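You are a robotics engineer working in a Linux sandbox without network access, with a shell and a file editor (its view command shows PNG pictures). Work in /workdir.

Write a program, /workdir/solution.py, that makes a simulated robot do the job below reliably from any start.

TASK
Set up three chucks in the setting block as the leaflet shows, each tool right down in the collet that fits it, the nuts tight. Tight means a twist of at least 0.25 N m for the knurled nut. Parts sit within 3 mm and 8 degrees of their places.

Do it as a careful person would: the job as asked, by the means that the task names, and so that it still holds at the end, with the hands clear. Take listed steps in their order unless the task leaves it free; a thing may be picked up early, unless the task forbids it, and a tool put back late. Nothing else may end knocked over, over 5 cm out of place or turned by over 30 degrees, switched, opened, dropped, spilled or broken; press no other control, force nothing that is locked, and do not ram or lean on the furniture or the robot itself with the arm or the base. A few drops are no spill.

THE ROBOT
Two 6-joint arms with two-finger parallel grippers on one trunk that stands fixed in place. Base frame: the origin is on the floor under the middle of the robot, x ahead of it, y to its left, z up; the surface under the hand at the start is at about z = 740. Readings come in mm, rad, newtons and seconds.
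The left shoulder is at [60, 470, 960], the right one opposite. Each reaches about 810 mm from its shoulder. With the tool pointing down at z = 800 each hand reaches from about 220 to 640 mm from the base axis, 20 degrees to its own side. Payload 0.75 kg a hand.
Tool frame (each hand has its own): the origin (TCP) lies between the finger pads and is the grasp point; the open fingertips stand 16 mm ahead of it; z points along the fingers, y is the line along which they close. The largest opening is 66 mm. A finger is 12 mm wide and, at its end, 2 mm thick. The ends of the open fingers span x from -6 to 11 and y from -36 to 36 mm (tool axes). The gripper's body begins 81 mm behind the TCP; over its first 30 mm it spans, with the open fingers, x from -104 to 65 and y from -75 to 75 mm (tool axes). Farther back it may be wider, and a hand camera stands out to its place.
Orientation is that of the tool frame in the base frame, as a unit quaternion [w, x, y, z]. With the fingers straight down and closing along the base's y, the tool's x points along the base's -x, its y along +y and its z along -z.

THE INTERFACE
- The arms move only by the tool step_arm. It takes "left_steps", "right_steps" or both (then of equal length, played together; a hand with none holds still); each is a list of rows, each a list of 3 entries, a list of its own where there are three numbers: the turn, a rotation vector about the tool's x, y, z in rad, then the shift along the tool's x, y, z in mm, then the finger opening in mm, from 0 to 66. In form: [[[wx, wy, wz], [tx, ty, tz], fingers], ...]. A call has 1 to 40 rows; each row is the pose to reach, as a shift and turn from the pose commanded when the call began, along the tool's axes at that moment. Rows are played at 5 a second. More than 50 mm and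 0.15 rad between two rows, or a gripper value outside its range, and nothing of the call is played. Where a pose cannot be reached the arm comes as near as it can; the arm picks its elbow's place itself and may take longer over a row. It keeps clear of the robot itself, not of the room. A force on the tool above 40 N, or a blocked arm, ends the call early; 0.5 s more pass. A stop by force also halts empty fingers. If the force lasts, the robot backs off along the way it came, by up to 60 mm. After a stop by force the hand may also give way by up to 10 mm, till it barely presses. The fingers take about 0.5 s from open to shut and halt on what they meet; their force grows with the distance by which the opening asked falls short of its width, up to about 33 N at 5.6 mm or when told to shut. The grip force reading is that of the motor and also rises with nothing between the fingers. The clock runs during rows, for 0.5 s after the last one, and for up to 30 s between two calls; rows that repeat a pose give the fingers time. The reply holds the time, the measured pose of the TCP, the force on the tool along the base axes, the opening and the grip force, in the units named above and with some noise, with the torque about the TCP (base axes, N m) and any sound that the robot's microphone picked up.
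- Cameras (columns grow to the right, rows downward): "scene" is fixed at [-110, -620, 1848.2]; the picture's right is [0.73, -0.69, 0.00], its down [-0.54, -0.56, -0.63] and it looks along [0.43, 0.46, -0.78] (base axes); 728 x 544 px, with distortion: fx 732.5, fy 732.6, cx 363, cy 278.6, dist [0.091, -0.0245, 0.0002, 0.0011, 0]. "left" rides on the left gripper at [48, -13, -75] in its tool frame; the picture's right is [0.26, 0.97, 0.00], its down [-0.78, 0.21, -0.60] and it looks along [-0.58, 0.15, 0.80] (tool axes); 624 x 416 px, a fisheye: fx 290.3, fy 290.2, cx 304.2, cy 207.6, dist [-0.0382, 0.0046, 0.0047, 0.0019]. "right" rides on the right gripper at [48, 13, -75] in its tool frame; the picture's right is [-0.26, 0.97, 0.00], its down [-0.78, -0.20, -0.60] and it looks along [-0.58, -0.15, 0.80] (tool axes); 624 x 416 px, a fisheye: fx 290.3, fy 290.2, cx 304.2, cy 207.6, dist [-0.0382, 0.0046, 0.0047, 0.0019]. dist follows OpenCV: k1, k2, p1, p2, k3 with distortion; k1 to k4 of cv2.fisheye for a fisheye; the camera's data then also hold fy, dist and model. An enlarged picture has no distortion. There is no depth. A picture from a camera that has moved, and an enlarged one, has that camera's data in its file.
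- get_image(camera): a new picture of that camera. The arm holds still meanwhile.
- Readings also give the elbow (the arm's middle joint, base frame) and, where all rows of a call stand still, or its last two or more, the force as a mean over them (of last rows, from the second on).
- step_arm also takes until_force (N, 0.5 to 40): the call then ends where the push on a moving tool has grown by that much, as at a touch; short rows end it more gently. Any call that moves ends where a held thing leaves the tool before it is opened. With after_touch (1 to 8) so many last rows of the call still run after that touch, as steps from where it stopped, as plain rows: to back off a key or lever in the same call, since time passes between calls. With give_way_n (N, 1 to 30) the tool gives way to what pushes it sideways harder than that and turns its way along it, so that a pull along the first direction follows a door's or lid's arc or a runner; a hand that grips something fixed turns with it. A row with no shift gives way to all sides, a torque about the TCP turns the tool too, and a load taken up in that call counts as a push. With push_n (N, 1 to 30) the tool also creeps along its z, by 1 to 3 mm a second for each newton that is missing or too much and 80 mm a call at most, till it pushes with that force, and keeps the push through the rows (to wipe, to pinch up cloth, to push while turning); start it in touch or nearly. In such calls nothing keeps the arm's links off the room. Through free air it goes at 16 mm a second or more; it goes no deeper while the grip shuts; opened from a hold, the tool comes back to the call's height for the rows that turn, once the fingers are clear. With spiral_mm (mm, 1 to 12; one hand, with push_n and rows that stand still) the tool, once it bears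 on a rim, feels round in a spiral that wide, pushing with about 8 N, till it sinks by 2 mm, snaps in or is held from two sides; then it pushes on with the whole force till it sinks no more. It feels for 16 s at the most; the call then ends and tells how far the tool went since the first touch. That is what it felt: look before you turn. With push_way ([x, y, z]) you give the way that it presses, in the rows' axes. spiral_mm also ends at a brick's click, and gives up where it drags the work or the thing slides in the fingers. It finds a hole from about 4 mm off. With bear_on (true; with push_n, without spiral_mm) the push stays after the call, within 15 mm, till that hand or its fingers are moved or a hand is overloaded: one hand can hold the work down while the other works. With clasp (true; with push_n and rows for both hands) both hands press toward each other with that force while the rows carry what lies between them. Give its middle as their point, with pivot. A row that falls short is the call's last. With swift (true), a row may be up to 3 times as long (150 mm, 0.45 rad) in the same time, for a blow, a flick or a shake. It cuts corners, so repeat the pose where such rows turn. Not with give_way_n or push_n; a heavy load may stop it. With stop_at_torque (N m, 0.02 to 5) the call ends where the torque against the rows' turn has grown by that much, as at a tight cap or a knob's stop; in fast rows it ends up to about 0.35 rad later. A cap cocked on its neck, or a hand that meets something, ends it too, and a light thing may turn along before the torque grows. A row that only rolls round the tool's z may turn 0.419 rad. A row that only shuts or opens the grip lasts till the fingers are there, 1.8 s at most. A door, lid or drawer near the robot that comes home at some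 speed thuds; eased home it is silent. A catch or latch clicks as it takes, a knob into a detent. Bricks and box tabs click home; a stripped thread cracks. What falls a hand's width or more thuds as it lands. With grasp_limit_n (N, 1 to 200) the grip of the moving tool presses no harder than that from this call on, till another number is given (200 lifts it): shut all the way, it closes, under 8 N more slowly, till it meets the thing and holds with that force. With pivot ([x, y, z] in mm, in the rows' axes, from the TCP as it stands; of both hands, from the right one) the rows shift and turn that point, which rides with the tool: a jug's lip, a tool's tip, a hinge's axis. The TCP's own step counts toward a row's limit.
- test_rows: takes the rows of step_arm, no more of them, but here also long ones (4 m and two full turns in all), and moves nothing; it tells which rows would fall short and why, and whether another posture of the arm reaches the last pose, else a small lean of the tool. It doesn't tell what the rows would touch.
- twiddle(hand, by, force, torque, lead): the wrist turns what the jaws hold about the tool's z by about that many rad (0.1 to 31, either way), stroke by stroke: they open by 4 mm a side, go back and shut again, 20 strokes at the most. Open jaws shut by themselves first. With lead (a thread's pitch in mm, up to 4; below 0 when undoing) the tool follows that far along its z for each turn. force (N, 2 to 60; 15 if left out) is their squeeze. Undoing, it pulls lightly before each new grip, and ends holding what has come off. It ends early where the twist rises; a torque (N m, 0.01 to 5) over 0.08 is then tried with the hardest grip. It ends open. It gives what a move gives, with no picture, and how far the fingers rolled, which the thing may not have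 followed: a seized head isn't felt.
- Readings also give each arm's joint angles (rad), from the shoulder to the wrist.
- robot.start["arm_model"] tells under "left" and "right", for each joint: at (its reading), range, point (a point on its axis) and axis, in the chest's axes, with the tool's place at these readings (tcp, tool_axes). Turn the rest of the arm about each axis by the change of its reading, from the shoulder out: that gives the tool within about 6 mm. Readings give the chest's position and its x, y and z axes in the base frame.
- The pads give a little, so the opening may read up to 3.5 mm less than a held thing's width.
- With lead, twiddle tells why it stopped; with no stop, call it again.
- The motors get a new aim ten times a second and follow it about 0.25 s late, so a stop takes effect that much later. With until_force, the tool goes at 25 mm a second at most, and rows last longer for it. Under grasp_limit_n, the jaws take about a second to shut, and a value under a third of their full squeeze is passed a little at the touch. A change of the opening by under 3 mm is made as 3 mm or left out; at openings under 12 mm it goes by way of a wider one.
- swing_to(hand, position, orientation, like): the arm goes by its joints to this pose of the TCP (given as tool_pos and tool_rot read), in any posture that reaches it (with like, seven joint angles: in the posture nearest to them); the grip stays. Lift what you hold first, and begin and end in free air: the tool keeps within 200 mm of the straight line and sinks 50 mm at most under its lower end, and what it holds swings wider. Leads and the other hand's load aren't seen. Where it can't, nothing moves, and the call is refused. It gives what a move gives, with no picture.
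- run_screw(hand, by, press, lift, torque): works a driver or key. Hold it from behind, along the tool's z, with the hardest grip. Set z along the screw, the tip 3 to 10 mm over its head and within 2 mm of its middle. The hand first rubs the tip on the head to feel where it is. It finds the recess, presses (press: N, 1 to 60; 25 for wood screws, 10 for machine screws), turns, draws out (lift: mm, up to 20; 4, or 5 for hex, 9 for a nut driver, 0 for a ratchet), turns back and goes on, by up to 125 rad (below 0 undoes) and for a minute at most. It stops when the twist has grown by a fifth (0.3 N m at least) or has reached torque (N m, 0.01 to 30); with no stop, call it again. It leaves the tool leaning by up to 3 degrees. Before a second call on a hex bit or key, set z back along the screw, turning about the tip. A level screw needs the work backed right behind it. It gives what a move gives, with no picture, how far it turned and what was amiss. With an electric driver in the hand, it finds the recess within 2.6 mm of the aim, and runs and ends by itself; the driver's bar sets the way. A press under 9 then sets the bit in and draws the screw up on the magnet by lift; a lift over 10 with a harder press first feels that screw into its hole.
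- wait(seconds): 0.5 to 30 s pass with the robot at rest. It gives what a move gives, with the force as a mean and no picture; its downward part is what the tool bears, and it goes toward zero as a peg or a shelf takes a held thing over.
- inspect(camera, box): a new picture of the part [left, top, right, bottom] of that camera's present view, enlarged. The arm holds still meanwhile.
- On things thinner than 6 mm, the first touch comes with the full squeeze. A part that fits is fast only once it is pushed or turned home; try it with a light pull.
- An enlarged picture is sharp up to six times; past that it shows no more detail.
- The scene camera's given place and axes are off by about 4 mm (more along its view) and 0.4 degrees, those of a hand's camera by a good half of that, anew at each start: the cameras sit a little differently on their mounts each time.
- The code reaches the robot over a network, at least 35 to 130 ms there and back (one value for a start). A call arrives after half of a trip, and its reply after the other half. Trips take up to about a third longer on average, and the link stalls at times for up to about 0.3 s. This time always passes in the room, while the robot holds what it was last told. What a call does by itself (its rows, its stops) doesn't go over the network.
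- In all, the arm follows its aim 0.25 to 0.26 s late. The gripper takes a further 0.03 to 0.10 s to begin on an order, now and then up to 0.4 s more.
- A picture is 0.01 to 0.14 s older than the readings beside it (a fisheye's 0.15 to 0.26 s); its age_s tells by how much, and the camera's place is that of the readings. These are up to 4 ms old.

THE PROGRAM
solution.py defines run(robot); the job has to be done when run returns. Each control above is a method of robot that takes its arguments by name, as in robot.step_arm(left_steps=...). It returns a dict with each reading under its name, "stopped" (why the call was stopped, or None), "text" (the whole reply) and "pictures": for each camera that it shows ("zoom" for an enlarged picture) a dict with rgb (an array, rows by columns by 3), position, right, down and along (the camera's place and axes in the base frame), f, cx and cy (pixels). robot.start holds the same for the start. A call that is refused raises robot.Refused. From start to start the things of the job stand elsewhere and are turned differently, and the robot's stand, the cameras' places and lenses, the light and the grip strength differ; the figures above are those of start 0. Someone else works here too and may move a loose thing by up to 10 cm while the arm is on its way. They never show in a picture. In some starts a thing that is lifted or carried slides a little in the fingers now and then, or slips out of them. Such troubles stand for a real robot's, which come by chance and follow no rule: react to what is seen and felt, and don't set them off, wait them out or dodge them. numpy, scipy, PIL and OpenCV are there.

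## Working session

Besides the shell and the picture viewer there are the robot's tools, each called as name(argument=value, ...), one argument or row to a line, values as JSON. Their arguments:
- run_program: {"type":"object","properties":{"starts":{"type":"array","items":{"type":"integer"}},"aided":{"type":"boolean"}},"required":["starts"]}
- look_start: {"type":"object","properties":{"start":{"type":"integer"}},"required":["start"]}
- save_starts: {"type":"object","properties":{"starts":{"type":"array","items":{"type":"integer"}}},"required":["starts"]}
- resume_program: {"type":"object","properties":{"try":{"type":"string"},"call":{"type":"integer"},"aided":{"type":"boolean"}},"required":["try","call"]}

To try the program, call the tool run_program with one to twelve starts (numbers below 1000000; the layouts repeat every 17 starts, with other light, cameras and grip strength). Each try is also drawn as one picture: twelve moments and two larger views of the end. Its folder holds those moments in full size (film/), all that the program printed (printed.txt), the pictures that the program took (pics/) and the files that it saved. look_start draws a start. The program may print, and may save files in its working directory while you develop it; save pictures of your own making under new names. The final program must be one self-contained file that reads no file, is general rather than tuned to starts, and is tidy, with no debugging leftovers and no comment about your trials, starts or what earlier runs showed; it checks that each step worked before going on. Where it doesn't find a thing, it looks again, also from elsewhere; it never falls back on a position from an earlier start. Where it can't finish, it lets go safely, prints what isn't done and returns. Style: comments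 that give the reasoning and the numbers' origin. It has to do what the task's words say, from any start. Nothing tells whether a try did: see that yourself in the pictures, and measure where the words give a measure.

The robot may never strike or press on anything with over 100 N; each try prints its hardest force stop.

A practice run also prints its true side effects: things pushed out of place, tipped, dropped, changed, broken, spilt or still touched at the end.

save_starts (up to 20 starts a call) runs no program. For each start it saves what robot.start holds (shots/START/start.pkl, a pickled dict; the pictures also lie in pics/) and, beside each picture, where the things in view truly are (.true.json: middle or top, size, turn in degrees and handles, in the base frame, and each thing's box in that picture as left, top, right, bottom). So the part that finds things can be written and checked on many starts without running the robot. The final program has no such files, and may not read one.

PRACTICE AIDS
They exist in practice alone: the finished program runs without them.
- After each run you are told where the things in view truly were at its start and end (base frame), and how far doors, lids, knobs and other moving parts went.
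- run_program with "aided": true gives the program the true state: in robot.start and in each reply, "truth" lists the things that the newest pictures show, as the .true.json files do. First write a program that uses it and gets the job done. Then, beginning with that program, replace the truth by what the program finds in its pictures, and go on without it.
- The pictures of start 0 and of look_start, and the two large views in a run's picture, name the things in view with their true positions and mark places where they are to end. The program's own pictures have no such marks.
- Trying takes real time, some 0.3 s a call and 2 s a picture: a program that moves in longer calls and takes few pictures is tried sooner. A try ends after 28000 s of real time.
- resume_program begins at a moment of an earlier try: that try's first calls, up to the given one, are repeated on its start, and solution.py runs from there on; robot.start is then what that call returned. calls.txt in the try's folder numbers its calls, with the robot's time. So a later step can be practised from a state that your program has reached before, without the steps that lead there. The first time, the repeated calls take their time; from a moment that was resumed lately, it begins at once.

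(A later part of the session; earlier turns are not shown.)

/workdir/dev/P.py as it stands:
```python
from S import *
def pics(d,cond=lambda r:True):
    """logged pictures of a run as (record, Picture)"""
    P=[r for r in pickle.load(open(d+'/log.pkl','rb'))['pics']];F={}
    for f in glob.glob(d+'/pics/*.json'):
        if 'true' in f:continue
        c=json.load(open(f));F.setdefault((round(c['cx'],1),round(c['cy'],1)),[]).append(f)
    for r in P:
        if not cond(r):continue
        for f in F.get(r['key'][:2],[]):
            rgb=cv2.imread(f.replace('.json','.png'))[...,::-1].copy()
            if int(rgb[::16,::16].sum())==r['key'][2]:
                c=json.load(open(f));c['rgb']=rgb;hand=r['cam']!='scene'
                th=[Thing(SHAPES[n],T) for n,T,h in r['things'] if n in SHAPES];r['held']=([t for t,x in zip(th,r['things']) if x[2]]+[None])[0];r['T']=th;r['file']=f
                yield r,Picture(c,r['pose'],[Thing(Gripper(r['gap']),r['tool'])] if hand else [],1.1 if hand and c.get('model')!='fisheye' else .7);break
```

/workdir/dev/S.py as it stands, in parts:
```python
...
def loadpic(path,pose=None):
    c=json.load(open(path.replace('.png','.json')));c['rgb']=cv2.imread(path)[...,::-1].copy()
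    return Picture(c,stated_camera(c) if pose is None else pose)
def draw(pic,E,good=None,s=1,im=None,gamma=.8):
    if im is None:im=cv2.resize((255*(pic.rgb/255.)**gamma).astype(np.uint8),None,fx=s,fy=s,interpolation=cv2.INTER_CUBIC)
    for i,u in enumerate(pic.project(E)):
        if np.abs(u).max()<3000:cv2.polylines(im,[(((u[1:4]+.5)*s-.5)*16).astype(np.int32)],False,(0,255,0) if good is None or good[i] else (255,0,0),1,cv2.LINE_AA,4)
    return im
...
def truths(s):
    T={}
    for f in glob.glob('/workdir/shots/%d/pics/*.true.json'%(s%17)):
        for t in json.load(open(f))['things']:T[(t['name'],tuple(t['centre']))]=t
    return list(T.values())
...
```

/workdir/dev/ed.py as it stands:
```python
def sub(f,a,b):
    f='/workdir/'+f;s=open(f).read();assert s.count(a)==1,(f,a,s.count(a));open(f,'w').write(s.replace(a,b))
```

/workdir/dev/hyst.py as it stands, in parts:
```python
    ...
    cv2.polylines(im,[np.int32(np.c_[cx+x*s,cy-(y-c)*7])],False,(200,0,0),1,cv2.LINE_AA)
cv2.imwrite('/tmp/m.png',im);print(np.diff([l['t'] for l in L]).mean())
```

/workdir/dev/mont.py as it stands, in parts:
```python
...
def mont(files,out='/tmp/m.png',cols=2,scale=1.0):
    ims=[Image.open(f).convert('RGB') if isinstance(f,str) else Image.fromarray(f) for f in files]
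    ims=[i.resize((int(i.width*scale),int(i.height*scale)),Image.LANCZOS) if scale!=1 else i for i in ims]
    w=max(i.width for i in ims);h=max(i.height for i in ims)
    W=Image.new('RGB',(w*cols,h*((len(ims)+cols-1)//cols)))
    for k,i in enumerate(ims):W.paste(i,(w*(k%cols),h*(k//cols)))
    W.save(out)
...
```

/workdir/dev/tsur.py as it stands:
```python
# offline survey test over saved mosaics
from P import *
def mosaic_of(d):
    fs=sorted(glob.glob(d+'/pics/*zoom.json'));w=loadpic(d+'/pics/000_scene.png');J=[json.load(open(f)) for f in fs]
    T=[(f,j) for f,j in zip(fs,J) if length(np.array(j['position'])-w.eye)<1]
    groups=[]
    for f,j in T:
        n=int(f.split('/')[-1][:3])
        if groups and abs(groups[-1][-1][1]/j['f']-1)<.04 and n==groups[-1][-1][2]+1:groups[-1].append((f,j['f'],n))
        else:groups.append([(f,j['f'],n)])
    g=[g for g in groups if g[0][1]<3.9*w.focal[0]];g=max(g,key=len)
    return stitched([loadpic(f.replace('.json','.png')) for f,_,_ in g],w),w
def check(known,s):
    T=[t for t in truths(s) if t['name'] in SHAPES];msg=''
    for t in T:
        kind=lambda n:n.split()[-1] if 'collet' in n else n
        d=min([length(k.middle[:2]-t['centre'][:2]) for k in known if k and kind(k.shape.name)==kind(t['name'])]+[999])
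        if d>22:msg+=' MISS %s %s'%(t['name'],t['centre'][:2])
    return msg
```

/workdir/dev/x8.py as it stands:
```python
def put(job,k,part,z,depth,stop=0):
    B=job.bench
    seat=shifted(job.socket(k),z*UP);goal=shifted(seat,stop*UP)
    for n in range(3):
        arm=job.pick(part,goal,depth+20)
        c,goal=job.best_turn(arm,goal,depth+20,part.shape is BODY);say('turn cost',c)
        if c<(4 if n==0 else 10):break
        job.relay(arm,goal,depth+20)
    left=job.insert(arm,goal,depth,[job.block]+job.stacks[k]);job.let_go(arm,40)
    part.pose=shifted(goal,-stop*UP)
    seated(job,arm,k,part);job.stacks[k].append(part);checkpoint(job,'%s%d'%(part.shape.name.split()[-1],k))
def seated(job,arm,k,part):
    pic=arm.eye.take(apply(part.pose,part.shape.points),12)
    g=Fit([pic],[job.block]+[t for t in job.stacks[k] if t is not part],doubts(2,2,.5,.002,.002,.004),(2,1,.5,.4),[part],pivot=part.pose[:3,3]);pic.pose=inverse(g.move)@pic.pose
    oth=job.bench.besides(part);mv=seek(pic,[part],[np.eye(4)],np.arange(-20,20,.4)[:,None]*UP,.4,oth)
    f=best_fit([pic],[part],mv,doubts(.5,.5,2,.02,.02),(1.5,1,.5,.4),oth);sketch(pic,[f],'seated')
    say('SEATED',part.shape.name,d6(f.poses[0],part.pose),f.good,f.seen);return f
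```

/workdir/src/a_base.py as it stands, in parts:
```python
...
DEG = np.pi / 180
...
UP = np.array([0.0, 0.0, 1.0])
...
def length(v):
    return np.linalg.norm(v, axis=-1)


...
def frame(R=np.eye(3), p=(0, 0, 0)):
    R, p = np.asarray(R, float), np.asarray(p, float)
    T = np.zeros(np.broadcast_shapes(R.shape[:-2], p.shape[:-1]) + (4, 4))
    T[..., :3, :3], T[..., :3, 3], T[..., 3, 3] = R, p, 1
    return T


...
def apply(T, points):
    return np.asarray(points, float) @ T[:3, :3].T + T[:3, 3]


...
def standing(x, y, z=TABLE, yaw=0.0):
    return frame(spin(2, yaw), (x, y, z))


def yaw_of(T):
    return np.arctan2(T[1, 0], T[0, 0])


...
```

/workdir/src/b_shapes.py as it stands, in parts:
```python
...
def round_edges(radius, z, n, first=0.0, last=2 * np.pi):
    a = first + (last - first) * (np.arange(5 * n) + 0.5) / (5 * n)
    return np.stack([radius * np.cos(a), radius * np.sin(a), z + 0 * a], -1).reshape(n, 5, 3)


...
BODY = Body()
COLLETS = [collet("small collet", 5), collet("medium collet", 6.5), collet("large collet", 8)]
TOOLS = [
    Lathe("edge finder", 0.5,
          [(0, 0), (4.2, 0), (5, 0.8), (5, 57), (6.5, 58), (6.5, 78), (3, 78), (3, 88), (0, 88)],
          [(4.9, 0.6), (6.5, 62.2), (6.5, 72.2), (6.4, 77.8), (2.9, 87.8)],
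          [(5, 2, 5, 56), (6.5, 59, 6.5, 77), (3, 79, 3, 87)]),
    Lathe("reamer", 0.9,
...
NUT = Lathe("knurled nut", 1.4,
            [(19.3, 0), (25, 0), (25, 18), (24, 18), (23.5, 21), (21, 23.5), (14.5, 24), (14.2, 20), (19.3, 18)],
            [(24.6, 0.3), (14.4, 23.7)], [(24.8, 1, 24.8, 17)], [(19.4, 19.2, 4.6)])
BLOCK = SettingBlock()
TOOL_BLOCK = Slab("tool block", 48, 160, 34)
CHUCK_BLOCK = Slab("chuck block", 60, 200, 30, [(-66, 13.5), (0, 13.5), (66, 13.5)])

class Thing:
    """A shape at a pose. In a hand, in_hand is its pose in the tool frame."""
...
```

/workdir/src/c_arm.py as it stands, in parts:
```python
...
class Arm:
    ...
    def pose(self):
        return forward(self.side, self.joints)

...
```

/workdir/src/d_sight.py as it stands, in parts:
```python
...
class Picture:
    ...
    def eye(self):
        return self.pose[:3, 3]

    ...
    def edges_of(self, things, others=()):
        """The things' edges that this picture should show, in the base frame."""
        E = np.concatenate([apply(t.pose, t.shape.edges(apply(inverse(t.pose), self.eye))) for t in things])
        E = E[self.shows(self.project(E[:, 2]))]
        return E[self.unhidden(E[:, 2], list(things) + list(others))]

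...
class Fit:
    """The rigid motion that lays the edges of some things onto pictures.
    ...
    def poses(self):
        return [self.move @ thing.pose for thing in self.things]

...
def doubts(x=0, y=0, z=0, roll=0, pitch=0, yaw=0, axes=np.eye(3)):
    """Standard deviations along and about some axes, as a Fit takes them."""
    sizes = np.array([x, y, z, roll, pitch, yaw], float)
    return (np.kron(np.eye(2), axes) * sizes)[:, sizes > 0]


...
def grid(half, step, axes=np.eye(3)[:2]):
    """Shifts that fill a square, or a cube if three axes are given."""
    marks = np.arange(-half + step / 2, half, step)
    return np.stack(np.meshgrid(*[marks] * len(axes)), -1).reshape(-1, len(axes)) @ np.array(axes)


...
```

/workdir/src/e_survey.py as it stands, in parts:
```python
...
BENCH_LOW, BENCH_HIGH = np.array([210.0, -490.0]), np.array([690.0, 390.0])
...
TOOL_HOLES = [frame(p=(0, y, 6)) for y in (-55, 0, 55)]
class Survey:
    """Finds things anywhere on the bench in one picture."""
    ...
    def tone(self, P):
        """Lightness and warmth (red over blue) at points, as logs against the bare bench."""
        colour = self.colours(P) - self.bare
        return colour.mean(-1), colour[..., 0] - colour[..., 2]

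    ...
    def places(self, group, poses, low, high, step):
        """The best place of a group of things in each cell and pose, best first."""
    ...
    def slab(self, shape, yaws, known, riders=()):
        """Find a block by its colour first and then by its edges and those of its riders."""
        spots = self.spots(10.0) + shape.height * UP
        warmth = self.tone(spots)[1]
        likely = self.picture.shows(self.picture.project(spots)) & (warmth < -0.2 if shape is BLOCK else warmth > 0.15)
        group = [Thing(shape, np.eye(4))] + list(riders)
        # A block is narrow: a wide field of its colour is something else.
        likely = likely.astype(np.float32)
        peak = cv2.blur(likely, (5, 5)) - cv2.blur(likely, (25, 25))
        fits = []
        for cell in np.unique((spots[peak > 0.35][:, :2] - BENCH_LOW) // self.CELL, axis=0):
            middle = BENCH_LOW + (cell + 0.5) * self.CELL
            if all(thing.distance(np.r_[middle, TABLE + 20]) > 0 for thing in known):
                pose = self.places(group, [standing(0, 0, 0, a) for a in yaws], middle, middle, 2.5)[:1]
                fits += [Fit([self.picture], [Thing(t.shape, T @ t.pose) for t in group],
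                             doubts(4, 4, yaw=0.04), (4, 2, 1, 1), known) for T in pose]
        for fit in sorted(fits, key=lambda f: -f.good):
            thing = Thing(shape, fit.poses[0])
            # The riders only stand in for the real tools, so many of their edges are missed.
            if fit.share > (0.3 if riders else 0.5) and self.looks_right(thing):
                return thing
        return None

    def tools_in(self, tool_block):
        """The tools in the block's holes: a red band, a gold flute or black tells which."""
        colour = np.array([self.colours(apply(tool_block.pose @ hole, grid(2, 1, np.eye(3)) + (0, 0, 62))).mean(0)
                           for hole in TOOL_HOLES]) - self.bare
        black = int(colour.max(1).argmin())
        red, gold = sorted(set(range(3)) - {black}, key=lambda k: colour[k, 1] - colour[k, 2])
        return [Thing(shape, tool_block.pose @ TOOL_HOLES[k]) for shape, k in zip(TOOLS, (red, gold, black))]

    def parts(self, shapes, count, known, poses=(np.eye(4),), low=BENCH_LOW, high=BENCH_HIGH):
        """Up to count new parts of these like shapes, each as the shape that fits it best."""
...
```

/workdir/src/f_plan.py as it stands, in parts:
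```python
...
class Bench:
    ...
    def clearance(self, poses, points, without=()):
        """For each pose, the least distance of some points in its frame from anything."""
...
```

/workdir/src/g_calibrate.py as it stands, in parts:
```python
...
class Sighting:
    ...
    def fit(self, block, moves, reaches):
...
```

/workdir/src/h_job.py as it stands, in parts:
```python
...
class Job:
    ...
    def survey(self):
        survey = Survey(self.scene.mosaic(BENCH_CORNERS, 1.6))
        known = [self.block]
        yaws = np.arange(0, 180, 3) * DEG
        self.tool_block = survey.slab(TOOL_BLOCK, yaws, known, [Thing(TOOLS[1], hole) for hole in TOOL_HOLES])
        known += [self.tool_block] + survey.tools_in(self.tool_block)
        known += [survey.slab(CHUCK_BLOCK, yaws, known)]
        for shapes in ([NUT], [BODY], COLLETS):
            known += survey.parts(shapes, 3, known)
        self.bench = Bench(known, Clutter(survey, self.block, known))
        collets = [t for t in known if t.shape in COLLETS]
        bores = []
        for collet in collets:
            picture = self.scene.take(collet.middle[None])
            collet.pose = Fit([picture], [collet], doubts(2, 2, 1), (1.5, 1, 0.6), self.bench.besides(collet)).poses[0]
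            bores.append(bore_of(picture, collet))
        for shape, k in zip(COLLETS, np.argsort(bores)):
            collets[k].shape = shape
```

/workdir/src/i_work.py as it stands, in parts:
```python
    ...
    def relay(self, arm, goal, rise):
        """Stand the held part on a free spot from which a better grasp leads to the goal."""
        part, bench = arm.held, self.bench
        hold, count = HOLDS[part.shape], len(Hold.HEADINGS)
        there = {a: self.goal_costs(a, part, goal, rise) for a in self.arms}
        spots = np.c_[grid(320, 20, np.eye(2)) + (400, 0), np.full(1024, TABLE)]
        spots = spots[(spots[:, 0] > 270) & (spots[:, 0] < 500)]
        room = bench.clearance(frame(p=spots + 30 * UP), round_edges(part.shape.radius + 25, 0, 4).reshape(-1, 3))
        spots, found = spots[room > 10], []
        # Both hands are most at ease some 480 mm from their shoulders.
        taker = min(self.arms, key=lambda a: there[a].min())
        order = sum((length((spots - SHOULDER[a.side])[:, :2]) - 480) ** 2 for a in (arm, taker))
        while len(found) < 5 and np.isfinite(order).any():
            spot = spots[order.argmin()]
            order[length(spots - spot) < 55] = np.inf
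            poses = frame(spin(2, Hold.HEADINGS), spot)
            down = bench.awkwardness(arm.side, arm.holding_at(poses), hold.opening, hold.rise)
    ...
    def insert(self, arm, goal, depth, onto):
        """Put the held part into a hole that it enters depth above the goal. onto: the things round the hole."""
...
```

```bash
cd /workdir; cat > /tmp/t9.py <<'E'
import sys;sys.path.insert(0,'dev')
from tsur import *
for d in('runs/014_start17','runs/013_start27','runs/014_start22'):
    s=int(d.split('start')[1]);m,w=mosaic_of(d);S=Survey(m)
    known=[Survey(loadpic(d+'/pics/003_scene.png')).slab(BLOCK,np.arange(-12,13,2)*DEG,[])];yaws=np.arange(0,180,3)*DEG
    tb=S.slab(TOOL_BLOCK,yaws,known,[Thing(TOOLS[1],h) for h in TOOL_HOLES]);known+=[tb]+S.tools_in(tb);known+=[S.slab(CHUCK_BLOCK,yaws,known)]
    print(d,[k.pose[:2,3] if k else None for k in known],[t['centre'] for t in truths(s) if t['name']=='chuck block'])
    known=[k for k in known if k]
    for sh in([NUT],[BODY],COLLETS):
        P=S.parts(sh,5,known);print([p.pose[:2,3] for p in P]);known+=P[:3]
cv2.imwrite('/tmp/m.png',draw(m,m.edges_of(known))[...,::-1])
E
python3 /tmp/t9.py
```

```text
runs/014_start17 [array([ 489.44, -107.92]), array([ 494.49, -329.94]), array([ 494.49, -329.94]), array([ 440.25, -320.8 ]), array([ 548.72, -339.08]), array([478.56, 103.63])] [[479.0, 100.0, 755.0]]
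[array([ 332.76, -233.1 ]), array([ 269.48, -333.78]), array([ 330.03, -122.24]), array([649.03, 298.91]), array([649.35, 333.29])]
[array([ 402.31, -111.05]), array([365.12, -24.36]), array([484.35,  58.78])]
[array([329.2 , 118.98]), array([251.99, 120.5 ]), array([259.93,  16.89]), array([ 673.36, -256.78]), array([640.3 , 303.33])]
runs/013_start27 [array([ 541.27, -158.73]), array([ 532.53, -351.6 ]), array([ 532.53, -351.6 ]), array([ 478.33, -360.91]), array([ 586.74, -342.29]), array([523.56,  27.59])] [[525.0, 32.0, 755.0]]
[array([ 441.93, -255.36]), array([ 437.23, -156.36]), array([ 342.21, -283.14])]
[array([ 308.94, -178.96]), array([446.71, -33.3 ]), array([587.23, 134.06])]
[array([427.53,  95.51]), array([441.84, -86.55]), array([ 326.6 , -111.37]), array([687.96, 242.85])]
runs/014_start22 [array([ 499.33, -196.65]), array([ 500.39, -415.33]), array([ 500.39, -415.33]), array([ 446.61, -403.83]), array([ 554.18, -426.83]), None] [[481.0, -26.0, 755.0]]
[array([ 287.94, -137.5 ]), array([ 342.93, -274.28]), array([ 298.49, -412.66])]
[array([ 401.35, -184.01]), array([281.54, 112.4 ]), array([541.97,  44.33])]
[array([ 384.67, -107.73]), array([414.34, 100.81]), array([279.59, -53.99])]
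```

View /tmp/m.png

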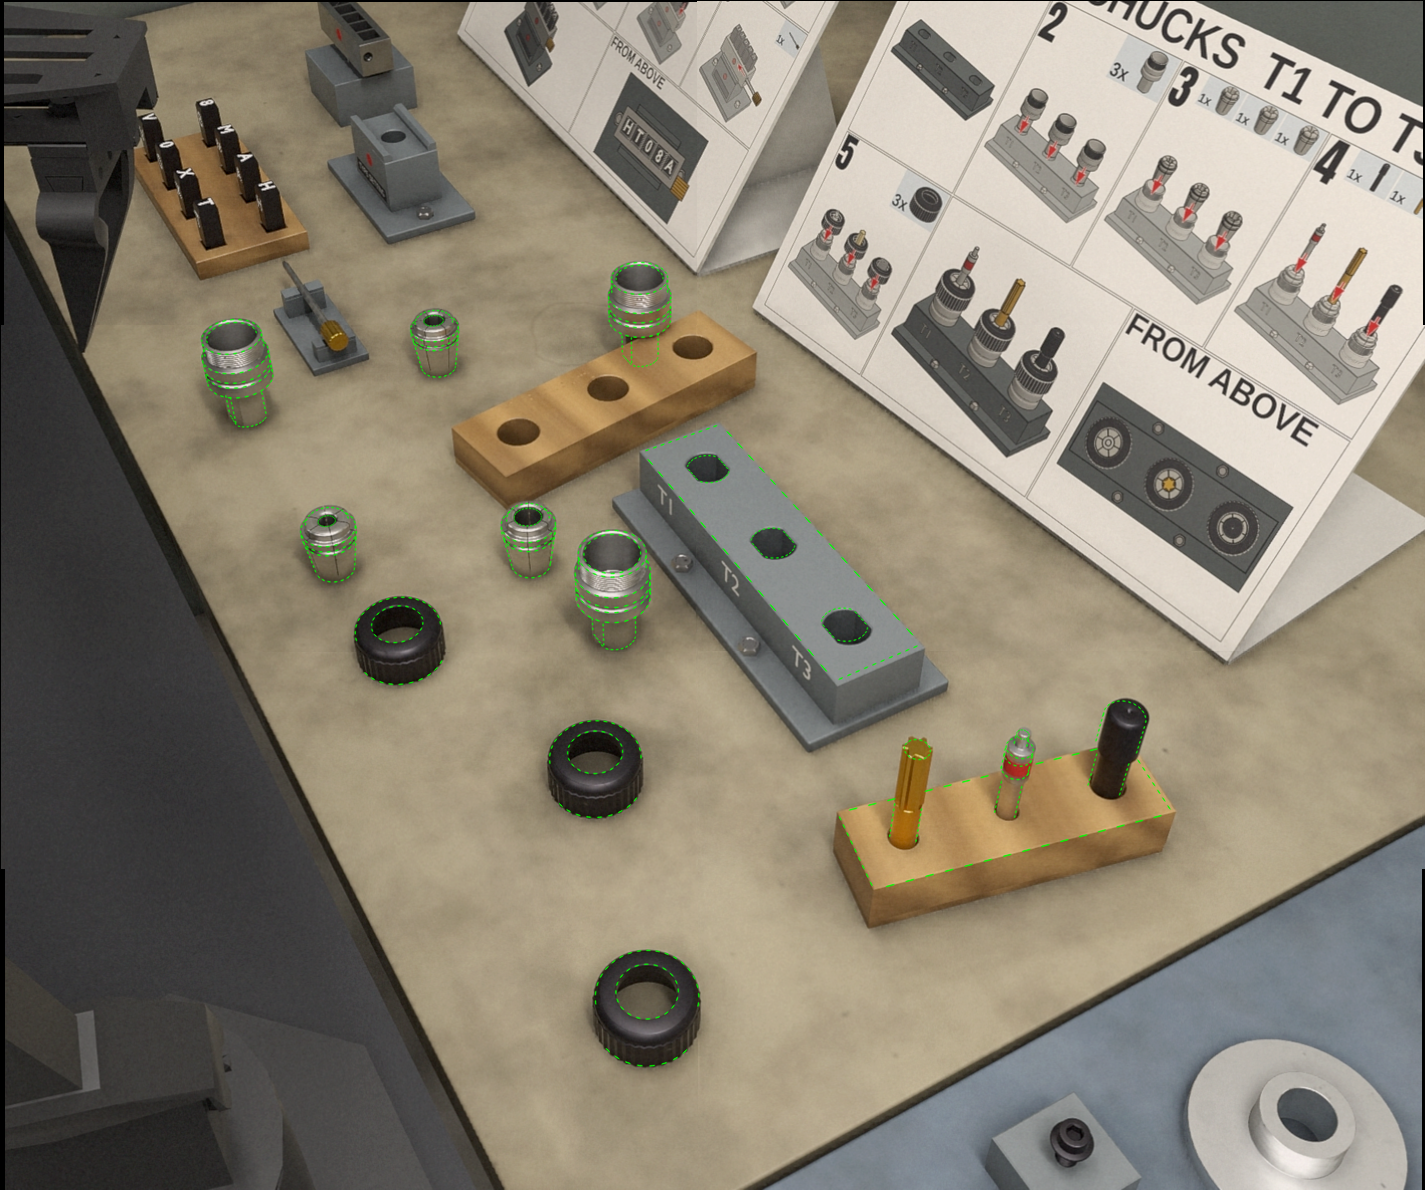

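```bash
cd /workdir; cat > /tmp/t9.py <<'E'
import sys;sys.path.insert(0,'dev')
from tsur import *
for d in('runs/014_start22','runs/013_start22','runs/014_start17'):
    s=int(d.split('start')[1]);m,w=mosaic_of(d);S=Survey(m)
    known=[Survey(loadpic(d+'/pics/003_scene.png')).slab(BLOCK,np.arange(-12,13,2)*DEG,[])];yaws=np.arange(0,180,3)*DEG
    c=np.array([t['centre'] for t in truths(s) if t['name']=='chuck block'][0][:2])
    for dx in(-40,0,40):
      for dy in(-20,20):
        mid=BENCH_LOW+((c+[dx,dy]-BENCH_LOW)//40+.5)*40
        T=S.places([Thing(CHUCK_BLOCK,np.eye(4))],[standing(0,0,0,a) for a in yaws],mid,mid,2.5)[0]
        f=Fit([m],[Thing(CHUCK_BLOCK,T)],doubts(4,4,yaw=.04),(4,2,1,1),known);t=Thing(CHUCK_BLOCK,f.poses[0])
        top = np.c_[grid(0.4, 0.1, np.eye(2)) * t.shape.half * 2, np.full(64, 30)]
        print(d,mid,T[:2,3],yaw_of(T)/DEG,f.good,f.seen,np.median(S.tone(apply(t.pose, top)),1))
E
python3 /tmp/t9.py
```

```text
runs/014_start22 [430. -30.] [418.75 -23.75] 99.0 34 94 [-0.13  0.48]
runs/014_start22 [430.  10.] [411.25  18.75] 9.0 26 94 [-0.1  0.1]
runs/014_start22 [470. -30.] [488.75 -11.25] 99.0 44 94 [-0.08  0.48]
runs/014_start22 [470.  10.] [486.25  -8.75] 102.0 41 94 [-0.08  0.49]
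runs/014_start22 [510. -30.] [491.25 -11.25] 99.0 41 94 [-0.08  0.48]
runs/014_start22 [510.  10.] [491.25  -8.75] 99.0 42 94 [-0.08  0.48]
runs/013_start22 [430. -30.] [418.75 -23.75] 99.0 34 94 [-0.12  0.47]
runs/013_start22 [430.  10.] [411.25  18.75] 9.0 29 94 [-0.09  0.08]
runs/013_start22 [470. -30.] [486.25 -11.25] 99.0 51 94 [-0.09  0.49]
runs/013_start22 [470.  10.] [486.25  -8.75] 102.0 44 94 [-0.09  0.5 ]
runs/013_start22 [510. -30.] [491.25 -11.25] 99.0 42 94 [-0.07  0.47]
runs/013_start22 [510.  10.] [491.25  -8.75] 99.0 40 94 [-0.07  0.47]
runs/014_start17 [430.  90.] [411.25  96.25] 96.0 39 94 [-0.04  0.38]
runs/014_start17 [430. 130.] [413.75 113.75] 81.0 20 94 [-0.07  0.38]
runs/014_start17 [470.  90.] [478.75 103.75] 96.0 68 94 [-0.04  0.41]
runs/014_start17 [470. 130.] [473.75 111.25] 105.0 32 94 [-0.09  0.41]
runs/014_start17 [510.  90.] [498.75 106.25] 96.0 38 94 [-0.01  0.42]
runs/014_start17 [510. 130.] [493.75 148.75] 57.0 24 94 [-0.08  0.06]
```

```bash
cd /workdir; python3 - <<'E'
import sys;sys.path.insert(0,'dev')
from ed import sub
sub('src/e_survey.py','''            # The riders only stand in for the real tools, so many of their edges are missed.
            if fit.share > (0.3 if riders else 0.5)''','''            # Wood shows few clear edges, and the riders only stand in for the real tools.
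            if fit.share > (0.5 if shape is BLOCK else 0.3)''')
sub('src/h_job.py','known += survey.parts(shapes, 3, known)','known += survey.parts(shapes, 3, known, high=(self.block.pose[0, 3] + 105, BENCH_HIGH[1]))')
sub('src/i_work.py','''        room = bench.clearance(frame(p=spots + 30 * UP), round_edges(part.shape.radius + 25, 0, 4).reshape(-1, 3))
        spots, found = spots[room > 10], []''','''        disc = grid(45, 9)[length(grid(45, 9)) < 48]
        room = bench.clearance(frame(p=spots + 10 * UP), disc)
        spots, found = spots[(room > 5) & (spots[:, 0] > self.block.pose[0, 3] - 200)], []''')
E
python3 dev/build.py dev/xlib.py dev/x8.py dev/x11.py
```

```text
(no output)
```

run_program(
  starts=[21,24],
  aided=true,
)

```text
start 21: the program ran to its end; ended at 682 s after 422 calls; force stops 0; side effects: none; picture: runs/025_start21/film.png
truly, at the start (base frame, mm): chuck body middle [499.0, 304.0, 773.0], turned -114.0 degrees; small collet middle [339.0, 172.0, 760.0], turned -15.0 degrees; edge finder middle [453.0, -229.0, 790.0], turned -60.0 degrees; chuck body middle [386.0, 87.0, 773.0], turned 53.0 degrees; medium collet middle [425.0, 249.0, 760.0], turned -2.0 degrees; reamer middle [405.0, -256.0, 794.0], turned -60.0 degrees; chuck body middle [388.0, -18.0, 773.0], turned 83.0 degrees; large collet middle [282.0, 78.0, 760.0], turned 83.0 degrees; test bar middle [501.0, -201.0, 788.0], turned -60.0 degrees; knurled nut middle [278.0, -15.0, 752.0], turned -94.0 degrees; knurled nut middle [375.0, -112.0, 752.0], turned -66.0 degrees; knurled nut middle [302.0, -230.0, 752.0], turned -94.0 degrees; tool block middle [453.0, -229.0, 757.0], turned -60.0 degrees; locking pin middle [350.0, 366.0, 764.0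], turned -90.0 degrees; pin rest middle [350.0, 355.0, 752.0], turned -90.0 degrees; chuck block middle [475.0, 182.0, 755.0], turned -90.0 degrees
truly, at the end (base frame, mm): chuck body middle [490.0, 65.0, 783.0], turned 86.0 degrees; small collet middle [490.0, 65.0, 810.0], turned -141.0 degrees; edge finder middle [490.0, 65.0, 834.0], turned -116.0 degrees; chuck body middle [490.0, -10.0, 783.0], turned 89.0 degrees; medium collet middle [490.0, -9.0, 810.0], turned -125.0 degrees; reamer middle [404.0, -256.0, 794.0], turned -43.0 degrees; chuck body middle [490.0, -85.0, 783.0], turned 91.0 degrees; large collet middle [489.0, -85.0, 810.0], turned 83.0 degrees; test bar middle [489.0, -85.0, 832.0], turned -95.0 degrees; knurled nut middle [490.0, 65.0, 819.0], turned -140.0 degrees; knurled nut middle [375.0, -112.0, 752.0], turned -66.0 degrees; knurled nut middle [302.0, -230.0, 752.0], turned -94.0 degrees; chuck block middle [475.0, 182.0, 755.0], turned -90.0 degrees; leaflet middle [718.0, 1.0, 873.0], turned -89.0 degrees; tool block middle [453.0, -229.0, 757.0], turned -61.0 degrees; locking pin middle [350.0, 366.0, 764.0], turned -90.0 degrees

start 24: the program ran to its end; ended at 741 s after 477 calls; force stops 1, the hardest at 40 N; side effects: chuck tool on the floor; picture: runs/025_start24/film.png
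truly, at the start (base frame, mm): chuck body middle [448.0, -21.0, 773.0], turned 3.0 degrees; small collet middle [326.0, 134.0, 760.0], turned -164.0 degrees; edge finder middle [535.0, -253.0, 790.0], turned -113.0 degrees; chuck body middle [482.0, 218.0, 773.0], turned 121.0 degrees; medium collet middle [316.0, 206.0, 760.0], turned 160.0 degrees; reamer middle [484.0, -231.0, 794.0], turned -113.0 degrees; chuck body middle [629.0, 179.0, 773.0], turned -19.0 degrees; large collet middle [365.0, -8.0, 760.0], turned -128.0 degrees; test bar middle [585.0, -275.0, 788.0], turned -113.0 degrees; knurled nut middle [374.0, -109.0, 752.0], turned 2.0 degrees; knurled nut middle [322.0, -179.0, 752.0], turned -179.0 degrees; knurled nut middle [398.0, -233.0, 752.0], turned -72.0 degrees; locking pin middle [400.0, 316.0, 764.0], turned -90.0 degrees; pin rest middle [400.0, 305.0, 752.0], turned -90.0 degrees; tool block middle [535.0, -253.0, 757.0], turned -113.0 degrees; chuck block middle [525.0, 132.0, 755.0], turned -90.0 degrees
truly, at the end (base frame, mm): chuck body middle [540.0, -135.0, 783.0], turned -90.0 degrees; small collet middle [540.0, 16.0, 810.0], turned -88.0 degrees; edge finder middle [540.0, 15.0, 834.0], turned -154.0 degrees; chuck body middle [540.0, 15.0, 783.0], turned 87.0 degrees; medium collet middle [541.0, -59.0, 810.0], turned 99.0 degrees; reamer middle [282.0, 114.0, 7.0], turned -46.0 degrees; chuck body middle [540.0, -60.0, 783.0], turned -92.0 degrees; large collet middle [541.0, -135.0, 810.0], turned -126.0 degrees; test bar middle [586.0, -276.0, 788.0], turned -128.0 degrees; knurled nut middle [540.0, 15.0, 819.0], turned 13.0 degrees; knurled nut middle [322.0, -179.0, 752.0], turned -179.0 degrees; knurled nut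 middle [398.0, -233.0, 752.0], turned -72.0 degrees; chuck block middle [525.0, 132.0, 755.0], turned -90.0 degrees; leaflet middle [806.0, -20.0, 873.0], turned -99.0 degrees; tool block middle [537.0, -253.0, 757.0], turned -115.0 degrees; locking pin middle [400.0, 316.0, 764.0], turned -90.0 degrees
```

```bash
cd /workdir; for s in 21 24; do grep -v '  lower\|seen\|yaw\|in hand\|checkp\|pick\|] gap\|turn cost' runs/025_start$s/out.txt | cut -c1-190; done
```

```text
[67 165] target [ 0.24 -0.15 -0.24  0.01  0.    0.04] 29 37
[87 184] SEATED chuck body [-0.16 -0.13 -1.31 -0.81  0.79  0.  ] 68 101
[104 208] target [ 0.66  0.82 -0.01 -0.01  0.01  0.04] 37 42
[130 234] SEATED chuck body [-0.    0.23  0.08 -0.22  0.12  0.  ] 96 102
[147 262] target [-0.12  0.15 -0.07  0.    0.    0.  ] 18 31
[164 279] SEATED chuck body [ 0.4  -0.   -0.32  0.22 -0.02 -0.  ] 95 101
[176 300] target [ 0.33  1.2  -0.04 -0.01  0.02 -0.02] 61 71
[191 316] SEATED small collet [ 0.03  0.04  0.3  -0.57  0.03 -0.  ] 54 74
[203 341] target [ 1.    0.36  0.07  0.01  0.01 -0.02] 73 83
[215 352] SEATED medium collet [ 0.01  0.09 -1.62 -0.22  0.28 -0.  ] 45 65
[227 374] target [-0.04  0.25 -0.34  0.01  0.01  0.  ] 63 72
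[241 388] SEATED large collet [ 0.06 -0.    1.58  0.26 -0.39  0.  ] 63 79
[254 407] target [-0.31  0.65  0.05 -0.    0.01 -0.01] 70 107
[273 426] SEATED edge finder [ 0.32  0.25  0.31  0.24 -0.25  0.  ] 58 62
[286 450] target [ 0.08  0.16 -0.12 -0.02 -0.02  0.1 ] 100 160
[298 462] SEATED reamer [  0.02  -0.14 -14.07  -0.31  -0.09   0.  ] 5 16
[313 480] target [ 0.25 -0.1  -0.01  0.01 -0.02 -0.03] 124 161
[329 496] SEATED test bar [ 0.14  0.18 -1.11 -0.21 -0.41  0.  ] 30 30
[341 516] target [ 0.59  0.8   0.06  0.01  0.   -0.1 ] 131 181 [ 0.85 -0.34 78.71  0.3   0.1   0.12]
[343 519] target [ 0.37  0.93  0.02 -0.01  0.01 -0.01] 101 132 [-0.79  0.18 31.11  0.29  0.42 -0.03]
[356 532] left 5.237100286054101 [('knurled', [490.0, 65.0, 823.0], -138.0, 0)]
[359 534] SEATED knurled nut [-0.2  -0.29  0.07 -0.03 -0.38  0.  ] 25 40
[359 534] [('knurled', [490.0, 65.0, 823.0], -138.0, 0)]
[359 534] sweep left 25.0 320.0 230.0
[362 538] stroke 0 nut [490.83  71.75 810.88] hand [-1.62 -1.2  -0.76  0.22  0.09 -0.33] [('knurled', [490.0, 65.0, 823.0], -138.0, 0)]
[363 539]  gap 49.1 [-1.6  0.4  5.4] [ 0.03  0.15 -0.05]
[364 544]  end None [ 0.85 -0.07 -1.18  0.2  -0.3  -0.16] [-6.5  3.2 -2.3] [-0.11 -0.06  0.09] None
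[367 549] stroke 1 nut [490.4   72.25 810.75] hand [-1.1  -0.05 -1.14 -0.01  0.24 -0.38] [('knurled', [490.0, 65.0, 823.0], 131.0, 0)]
[368 550]  gap 49.1 [ 2.4 -2.1  0.1] [-0.08 -0.02 -0.02]
[369 555]  end None [ 1.76  0.6  -1.18  0.04 -0.6   0.2 ] [-4.6  3.3  0.4] [-0.06 -0.08  0.12] None
[372 561] stroke 2 nut [490.33  72.17 810.39] hand [-1.56 -0.07 -0.37 -0.01  0.05 -0.11] [('knurled', [490.0, 65.0, 823.0], 41.0, 0)]
[373 562]  gap 49.0 [ 4.7 -2.6 -0.8] [0.   0.02 0.06]
[374 567]  end None [ 2.13  0.41 -0.32  0.08 -0.4   0.3 ] [-5.9  3.   0. ] [-0.1  -0.15  0.09] None
[377 573] stroke 3 nut [490.12  71.86 810.13] hand [-1.55  0.37  0.1   0.22  0.08 -0.08] [('knurled', [490.0, 65.0, 822.0], -50.0, 0)]
[378 574]  gap 49.0 [ 2.7 -1.2  0.2] [-0.04  0.01  0.04]
[379 579]  end None [ 2.77  0.98  0.07 -0.09 -0.4   0.36] [ 4.2 -2.5  3.7] [0.27 0.26 0.07] None
[382 584] stroke 4 nut [490.45  71.98 809.51] hand [-1.01  0.78 -0.19 -0.04  0.16 -0.41] [('knurled', [490.0, 65.0, 822.0], -140.0, 0)]
[383 586]  gap 49.0 [ 2.7 -3.6  1. ] [ 0.05  0.03 -0.03]
[384 591]  end None [ 2.19  1.01 -0.33  0.04 -0.37  0.31] [-6.7  2.6  0.5] [-0.02 -0.09  0.08] None
[387 596] stroke 5 nut [490.45  71.98 809.51] hand [-1.93 -0.04 -0.72 -0.21  0.11 -0.1 ] [('knurled', [490.0, 65.0, 821.0], 131.0, 0)]
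[388 598]  gap 49.0 [ 4.2 -1.8  0.2] [-0.05 -0.03  0.02]
[389 603]  end None [ 2.1   1.16 -0.72  0.09 -0.55  0.64] [-5.7  2.1  0.4] [-0.13 -0.05  0.13] None
[392 608] stroke 6 nut [490.45  71.98 809.51] hand [-0.71 -0.29 -0.35 -0.16  0.29 -0.28] [('knurled', [490.0, 65.0, 821.0], 41.0, 0)]
[393 610]  gap 49.1 [ 4.  -2.7  0.1] [0.04 0.05 0.06]
[394 615]  end None [ 1.57  0.13 -0.32  0.22 -0.32  0.29] [-6.7  3.1  1. ] [ 0.01 -0.02  0.08] None
[397 620] stroke 7 nut [489.51  72.99 809.02] hand [-0.14 -0.24 -0.14  0.01  0.08  0.08] [('knurled', [490.0, 65.0, 821.0], -49.0, 0)]
[398 622]  gap 49.0 [ 3.4 -1.6  0. ] [-0.03 -0.09  0.07]
[399 626]  end None [ 2.89  0.09 -0.23 -0.14 -0.64  0.47] [-4.3  0.8  0.3] [-0.12 -0.11  0.12] None
[402 632] stroke 8 nut [489.99  71.6  808.14] hand [-0.54  1.49  1.38 -0.04  0.24 -0.02] [('knurled', [490.0, 65.0, 820.0], -139.0, 0)]
[403 634]  gap 49.0 [ 3.4 -3.5  0.3] [ 0.06 -0.02 -0.03]
[404 638]  end None [ 2.6   0.95  1.09  0.12 -0.54  0.35] [ 1.7 -1.1  3.3] [0.14 0.21 0.06] None
[407 644] stroke 9 nut [490.31  72.36 807.67] hand [-1.31  0.64 -0.38  0.05  0.23  0.03] [('knurled', [490.0, 65.0, 820.0], 130.0, 0)]
[408 645]  gap 49.0 [ 3.6 -2.8  0. ] [ 0.02 -0.11  0.08]
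[409 650]  end None [ 2.33  0.69 -0.5   0.17 -0.65  0.64] [-5.4  2.2  0.7] [-0.14 -0.08  0.13] None
[412 656] stroke 10 nut [490.33  72.24 807.26] hand [-1.78  0.82 -0.35  0.28  0.26 -0.28] [('knurled', [490.0, 65.0, 820.0], 40.0, 0)]
[413 658]  gap 49.0 [ 1.9 -1.9  0.6] [ 0.    0.14 -0.02]
[414 662]  end None [ 2.76  1.07 -0.19  0.23 -0.69  0.47] [-5.6  2.5 -0.6] [-0.02  0.    0.12] None
[417 668] stroke 11 nut [490.26  72.33 806.82] hand [-1.55  0.3   0.13  0.27  0.23 -0.12] [('knurled', [490.0, 65.0, 819.0], -49.0, 0)]
[418 670]  gap 49.0 [ 1.6 -0.1  0.4] [-0.05  0.05  0.06]
[419 674]  end None [ 2.49  0.15  0.08  0.07 -0.27 -0.03] [-6.2  3.9 -0.2] [-0.15 -0.13  0.06] None
[422 682] real 780.9978682994843
[67 162] target [ 0.05  0.49  0.35 -0.03 -0.03  0.06] 42 60
[94 188] SEATED chuck body [ 0.58 -0.51 -0.08 -0.13 -0.52 -0.  ] 77 85
[106 203] relay 0.27683190194999596 [350.  50. 740.] -10.000000000000004
[132 244] target [ 0.09  0.37 -0.06 -0.    0.    0.05] 18 24
[152 264] SEATED chuck body [-0.17 -0.25  0.37  0.2   0.31 -0.  ] 90 99
[173 292] target [ 0.06 -0.14 -0.06  0.    0.    0.03] 20 27
[191 310] SEATED chuck body [ 0.23 -0.03  0.53  0.05  0.05 -0.  ] 87 101
[203 332] target [ 0.16  0.63 -0.11 -0.01 -0.01  0.02] 49 58
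[218 347] SEATED small collet [ 0.03  0.23 -0.89  0.11 -0.15 -0.  ] 42 65
[232 366] target [ 0.33  0.66  0.04 -0.01 -0.02  0.01] 43 44
[243 377] SEATED medium collet [-0.13 -0.19 -0.64  0.02  0.08 -0.  ] 43 67
[257 400] target [ 0.2  -0.57 -0.07  0.03 -0.    0.01] 79 95
[270 412] SEATED large collet [-0.09  0.16  0.86 -0.19 -0.3   0.  ] 48 79
[286 434] target [ 0.09 -0.5  -0.04  0.   -0.    0.02] 98 128
[303 451] SEATED edge finder [-0.12  0.33  0.66  0.96  0.35 -0.  ] 50 60
[317 471] target [-0.37 -0.47  0.01  0.01  0.    0.06] 72 137
[358 511] SEATED reamer [ 0.   -0.11 -9.13 -0.19 -0.01 -0.  ] 6 18
[372 528] target [ 0.15 -0.23  0.03  0.    0.    0.02] 103 143
[381 537] SEATED test bar [ 0.02 -0.01 -6.83 -0.06  0.01 -0.  ] 7 27
[395 560] target [ 0.53  0.44 -0.03  0.02 -0.04  0.02] 129 170 [ 1.2  -0.32 81.02 -0.05 -0.28  0.27]
[397 564] target [ 0.76  0.53 -0.32  0.   -0.   -0.  ] 86 114 [ 0.83  0.67 31.99  0.36  0.18  0.43]
[409 574] left 5.293991735492227 [('knurled', [540.0, 14.0, 823.0], 15.0, 0)]
[412 577] SEATED knurled nut [-0.31 -0.24  0.   -0.25 -0.19  0.  ] 39 42
[412 577] [('knurled', [540.0, 15.0, 823.0], 15.0, 0)]
[412 577] sweep left 35.0 360.0 270.0
[417 584] stroke 0 nut [536.33   5.12 810.46] hand [ 0.47  1.32 -0.74  0.1   0.13  0.44] [('knurled', [540.0, 15.0, 823.0], 15.0, 0)]
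[418 586]  gap 49.1 [-1.6  3.1  2.5] [ 0.   -0.04 -0.02]
[419 592]  end None [ 2.12  2.48 -1.38  0.07 -0.28  0.35] [-5.9  4.3  1.3] [0.06 0.   0.08] None
[422 597] stroke 1 nut [536.56   5.32 810.75] hand [ 0.67 -0.04  0.92 -0.06  0.1  -0.1 ] [('knurled', [540.0, 15.0, 823.0], -75.0, 0)]
[423 598]  gap 49.1 [-3.5  4.6  1.9] [ 0.03  0.07 -0.04]
[424 604]  end None [ 1.53  1.47  0.25 -0.21 -0.23  0.07] [-7.1  4.4  1.2] [0.1  0.08 0.05] None
[427 610] stroke 2 nut [536.7    5.67 810.37] hand [ 0.3   0.5   0.61  0.15  0.04 -0.25] [('knurled', [540.0, 15.0, 823.0], -166.0, 0)]
[428 611]  gap 49.1 [-0.4 -2.1  4.8] [0.22 0.1  0.04]
[429 617]  end None [ 1.39  1.71 -0.17 -0.06 -0.23  0.19] [-5.5  4.1  0.2] [ 0.05 -0.09  0.06] None
[432 623] stroke 3 nut [536.51   5.76 810.04] hand [ 0.22  0.38  1.24  0.   -0.13  0.06] [('knurled', [540.0, 15.0, 822.0], 104.0, 0)]
[433 624]  gap 49.1 [-4.8  6.8  1.8] [ 0.1   0.01 -0.06]
[434 630]  end None [ 1.7   1.32  0.58 -0.05 -0.21 -0.01] [-6.6  5.   0.9] [-0.05 -0.17  0.08] None
[437 636] stroke 4 nut [536.67   5.67 809.67] hand [-0.35  0.11  1.14  0.01 -0.    0.16] [('knurled', [540.0, 15.0, 822.0], 14.0, 0)]
[438 637]  gap 48.8 [-4.3  5.2  1.7] [-0.06  0.05 -0.06]
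[439 643]  end None [ 1.67  1.7   0.33  0.01 -0.17  0.15] [-5.2  3.8 -0.1] [-0.08 -0.07  0.1 ] None
[442 649] stroke 5 nut [536.63   5.67 809.16] hand [-0.71  0.33  1.04 -0.16  0.2   0.18] [('knurled', [540.0, 15.0, 821.0], -77.0, 0)]
[443 650]  gap 48.8 [-0.8  0.1  2.7] [0.25 0.18 0.06]
[444 656]  end None [ 1.56  1.99  0.23 -0.   -0.16  0.16] [-7.4  4.7  0.4] [ 0.1  -0.03  0.1 ] None
[447 662] stroke 6 nut [537.     5.33 808.56] hand [-0.    0.59  2.07  0.04 -0.09  0.1 ] [('knurled', [540.0, 15.0, 821.0], -167.0, 0)]
[448 663]  gap 48.8 [-3.6  4.6  1.8] [ 0.09  0.13 -0.11]
[449 669]  end None [ 1.38  1.15  1.18 -0.25 -0.34 -0.15] [-7.   5.7  1.2] [ 0.11 -0.06  0.08] None
[452 674] stroke 7 nut [537.5    4.83 808.53] hand [ 0.19  1.3   1.25  0.08 -0.05  0.03] [('knurled', [540.0, 15.0, 821.0], 103.0, 0)]
[453 676]  gap 48.8 [-3.8  4.   1.4] [ 0.1   0.1  -0.01]
[454 682]  end None [ 0.85  0.81  0.77 -0.09 -0.3  -0.06] [-6.1  3.9 -0.1] [-0.01 -0.15  0.09] None
[457 687] stroke 8 nut [536.94   4.95 808.04] hand [ 0.99 -0.57  1.44  0.05 -0.05 -0.2 ] [('knurled', [540.0, 15.0, 820.0], 12.0, 0)]
[458 689]  gap 48.8 [-6.1  7.2  1.8] [-0.1   0.   -0.12]
[459 694]  end None [ 1.16  1.16  0.61 -0.35 -0.17  0.03] [-5.4  2.8 -0.2] [-0.09  0.05  0.11] None
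[462 700] stroke 9 nut [536.99   5.44 807.52] hand [ 0.76 -0.52  1.38 -0.09  0.21  0.04] [('knurled', [540.0, 15.0, 820.0], -78.0, 0)]
[463 702]  gap 48.8 [-4.1  7.1  1.3] [-0.09 -0.04 -0.1 ]
[464 708]  end None [ 0.97  0.72  0.92 -0.28 -0.13  0.09] [-5.4  3.1 -0.3] [-0.07  0.04  0.12] None
[467 713] stroke 10 nut [536.92   5.38 807.31] hand [ 0.62  0.29  1.54 -0.02  0.04  0.02] [('knurled', [540.0, 15.0, 820.0], -168.0, 0)]
[468 715]  gap 48.8 [-3.7  4.8  1. ] [ 0.09  0.11 -0.06]
[469 720]  end None [ 1.21  1.26  0.61 -0.2  -0.3   0.15] [-4.6  4.   0. ] [0.07 0.02 0.14] None
[472 726] stroke 11 nut [536.88   5.61 807.07] hand [-0.15 -0.26  0.76 -0.01  0.06  0.01] [('knurled', [540.0, 15.0, 819.0], 102.0, 0)]
[473 728]  gap 48.8 [-5.8  6.2  1. ] [-0.11 -0.07 -0.09]
[474 733]  end None [ 1.11  1.49  0.11 -0.21 -0.22  0.24] [-4.9  2.9  0.3] [0.04 0.1  0.12] None
[477 741] real 875.4030215740204
```

```bash
cd /workdir
awk '/pick reamer/,/SEATED reamer/' runs/025_start21/out.txt | grep -v lower | cut -c1-150; awk '/pick reamer/,/SEATED test/' runs/025_start24/out.txt | cut -c1-130 | awk 'NR<22 || !/lower/'; grep -n -i 'stop\|force' runs/025_start24/calls.txt | head
cat > /tmp/t2.py <<'E'
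import sys;sys.path.insert(0,'dev')
from P import *
o=[]
for s,a,b in((21,274,287),(24,304,318),(24,359,373)):
  q=[]
  for r,p in pics('runs/025_start%d'%s,lambda r:a<=r['n']<=b):
    t=min([t for t in r['T'] if t.shape in TOOLS],key=lambda t:length(t.middle-r['tool'][:3,3]));q.append(draw(p,p.edges_of([t],r['T'])))
  o+=[q[0]]+q[-3:]
mont(o,cols=4,scale=.62)
E
python3 /tmp/t2.py
```

```text
[273 426] pick reamer [ 406.52 -254.11  746.  ] right cost 0.3 tilt 30
[277 435] seen [2.81 1.33 0.07] miss [ -0.33   2.65 -49.48]
[279 437] seen [ 0.09  0.3  -0.51] miss [-1.6   1.09 -0.85]
[280 439] gap 13.0
[281 439] in hand [ 0.06 -0.44  0.11  0.11 -0.01 -0.06] 15 15
[282 440] turn cost 0.058343547604745485
[286 450] in hand [-0.03 -0.04 -0.06  0.01 -0.01 -0.01] 6 33
[286 450] target [ 0.08  0.16 -0.12 -0.02 -0.02  0.1 ] 100 160
[298 462] SEATED reamer [  0.02  -0.14 -14.07  -0.31  -0.09   0.  ] 5 16
[303 451] pick reamer [ 479.32 -237.91  746.  ] right cost 0.2 tilt 30
[307 458] seen [-0.39 -2.49 -0.24] miss [  0.05  -1.11 -45.81]
[309 460] seen [ 0.12  0.74 -0.41] miss [-1.46  1.79  0.13]
[310 461] gap 12.9
[311 461] in hand [-0.39  0.3   0.22 -0.13 -0.23  0.07] 14 14
[312 463] turn cost 0.019219548293553955
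[317 471] in hand [ 0.8  -0.07 -0.33  0.01  0.4  -0.  ] 9 33
[317 471] target [-0.37 -0.47  0.01  0.01  0.    0.06] 72 137
[317 471]   lower [ 9.91  9.04 69.6   1.77 -2.18  0.07] 0.0 [ 4.9  3.  12.1]
[318 472]   lower [-0.47  2.89 72.26  0.62 -0.34  0.15] 0 [2.8 2.9 2.2]
[319 473]   lower [ 0.63  3.23 71.92  0.53 -0.26  0.15] 0.0 [-4.4 -2.7  0.8]
[320 474]   lower [ 2.42  3.94 71.57  0.79 -0.7   0.11] 0.0 [3.7 4.2 7.8]
[321 475]   lower [ 0.92  2.08 71.42  0.31 -0.33  0.12] 0.0 [1.  0.6 6.7]
[322 476]   lower [ 0.9   1.95 71.43  0.29 -0.32  0.12] 0.0 [1.4 1.8 6. ]
[323 477]   lower [ 0.89  1.84 71.33  0.28 -0.31  0.12] 0.0 [1.9 2.1 6.2]
[324 478]   lower [ 0.9   1.73 71.33  0.28 -0.3   0.11] 0.0 [0.8 1.5 7.1]
[325 479]   lower [ 1.16  1.96 71.34  0.35 -0.34  0.1 ] 0.0 [2.4 1.7 6.3]
[326 480]   lower [ 1.28  1.9  71.31  0.38 -0.38  0.09] 0.0 [1.7 3.1 7.4]
[327 481]   lower [ 1.28  1.89 71.22  0.38 -0.37  0.09] 0.0 [1.4 1.  6.8]
[328 482]   lower [ 1.28  1.79 71.22  0.37 -0.37  0.09] 0.0 [2.  2.2 6.6]
[329 483]   lower [ 0.72  0.79 71.14  0.13 -0.25  0.03] 0.0 [-0.8  0.5  7.5]
[358 511] SEATED reamer [ 0.   -0.11 -9.13 -0.19 -0.01 -0.  ] 6 18
[358 511] checkpoint reamer1
[358 511] pick test bar [ 579.82 -282.63  746.  ] right cost 0.2 tilt 25
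[361 516] seen [ 1.53 -3.45 -1.65] miss [  5.39  -0.82 -43.59]
[363 518] seen [0.45 0.4  0.24] miss [3.36 1.83 5.59]
[365 520] seen [-0.01  0.17  0.51] miss [0.08 0.85 1.83]
[366 521] gap 19.1
[367 521] in hand [-0.57  0.74  0.27 -0.05 -0.24  0.02] 12 12
[368 522] turn cost 0.00017083033619731897
[372 528] in hand [ 0.48  0.06  0.02 -0.01  0.21  0.01] 11 34
[372 528] target [ 0.15 -0.23  0.03  0.    0.    0.02] 103 143
[381 537] SEATED test bar [ 0.02 -0.01 -6.83 -0.06  0.01 -0.  ] 7 27
```

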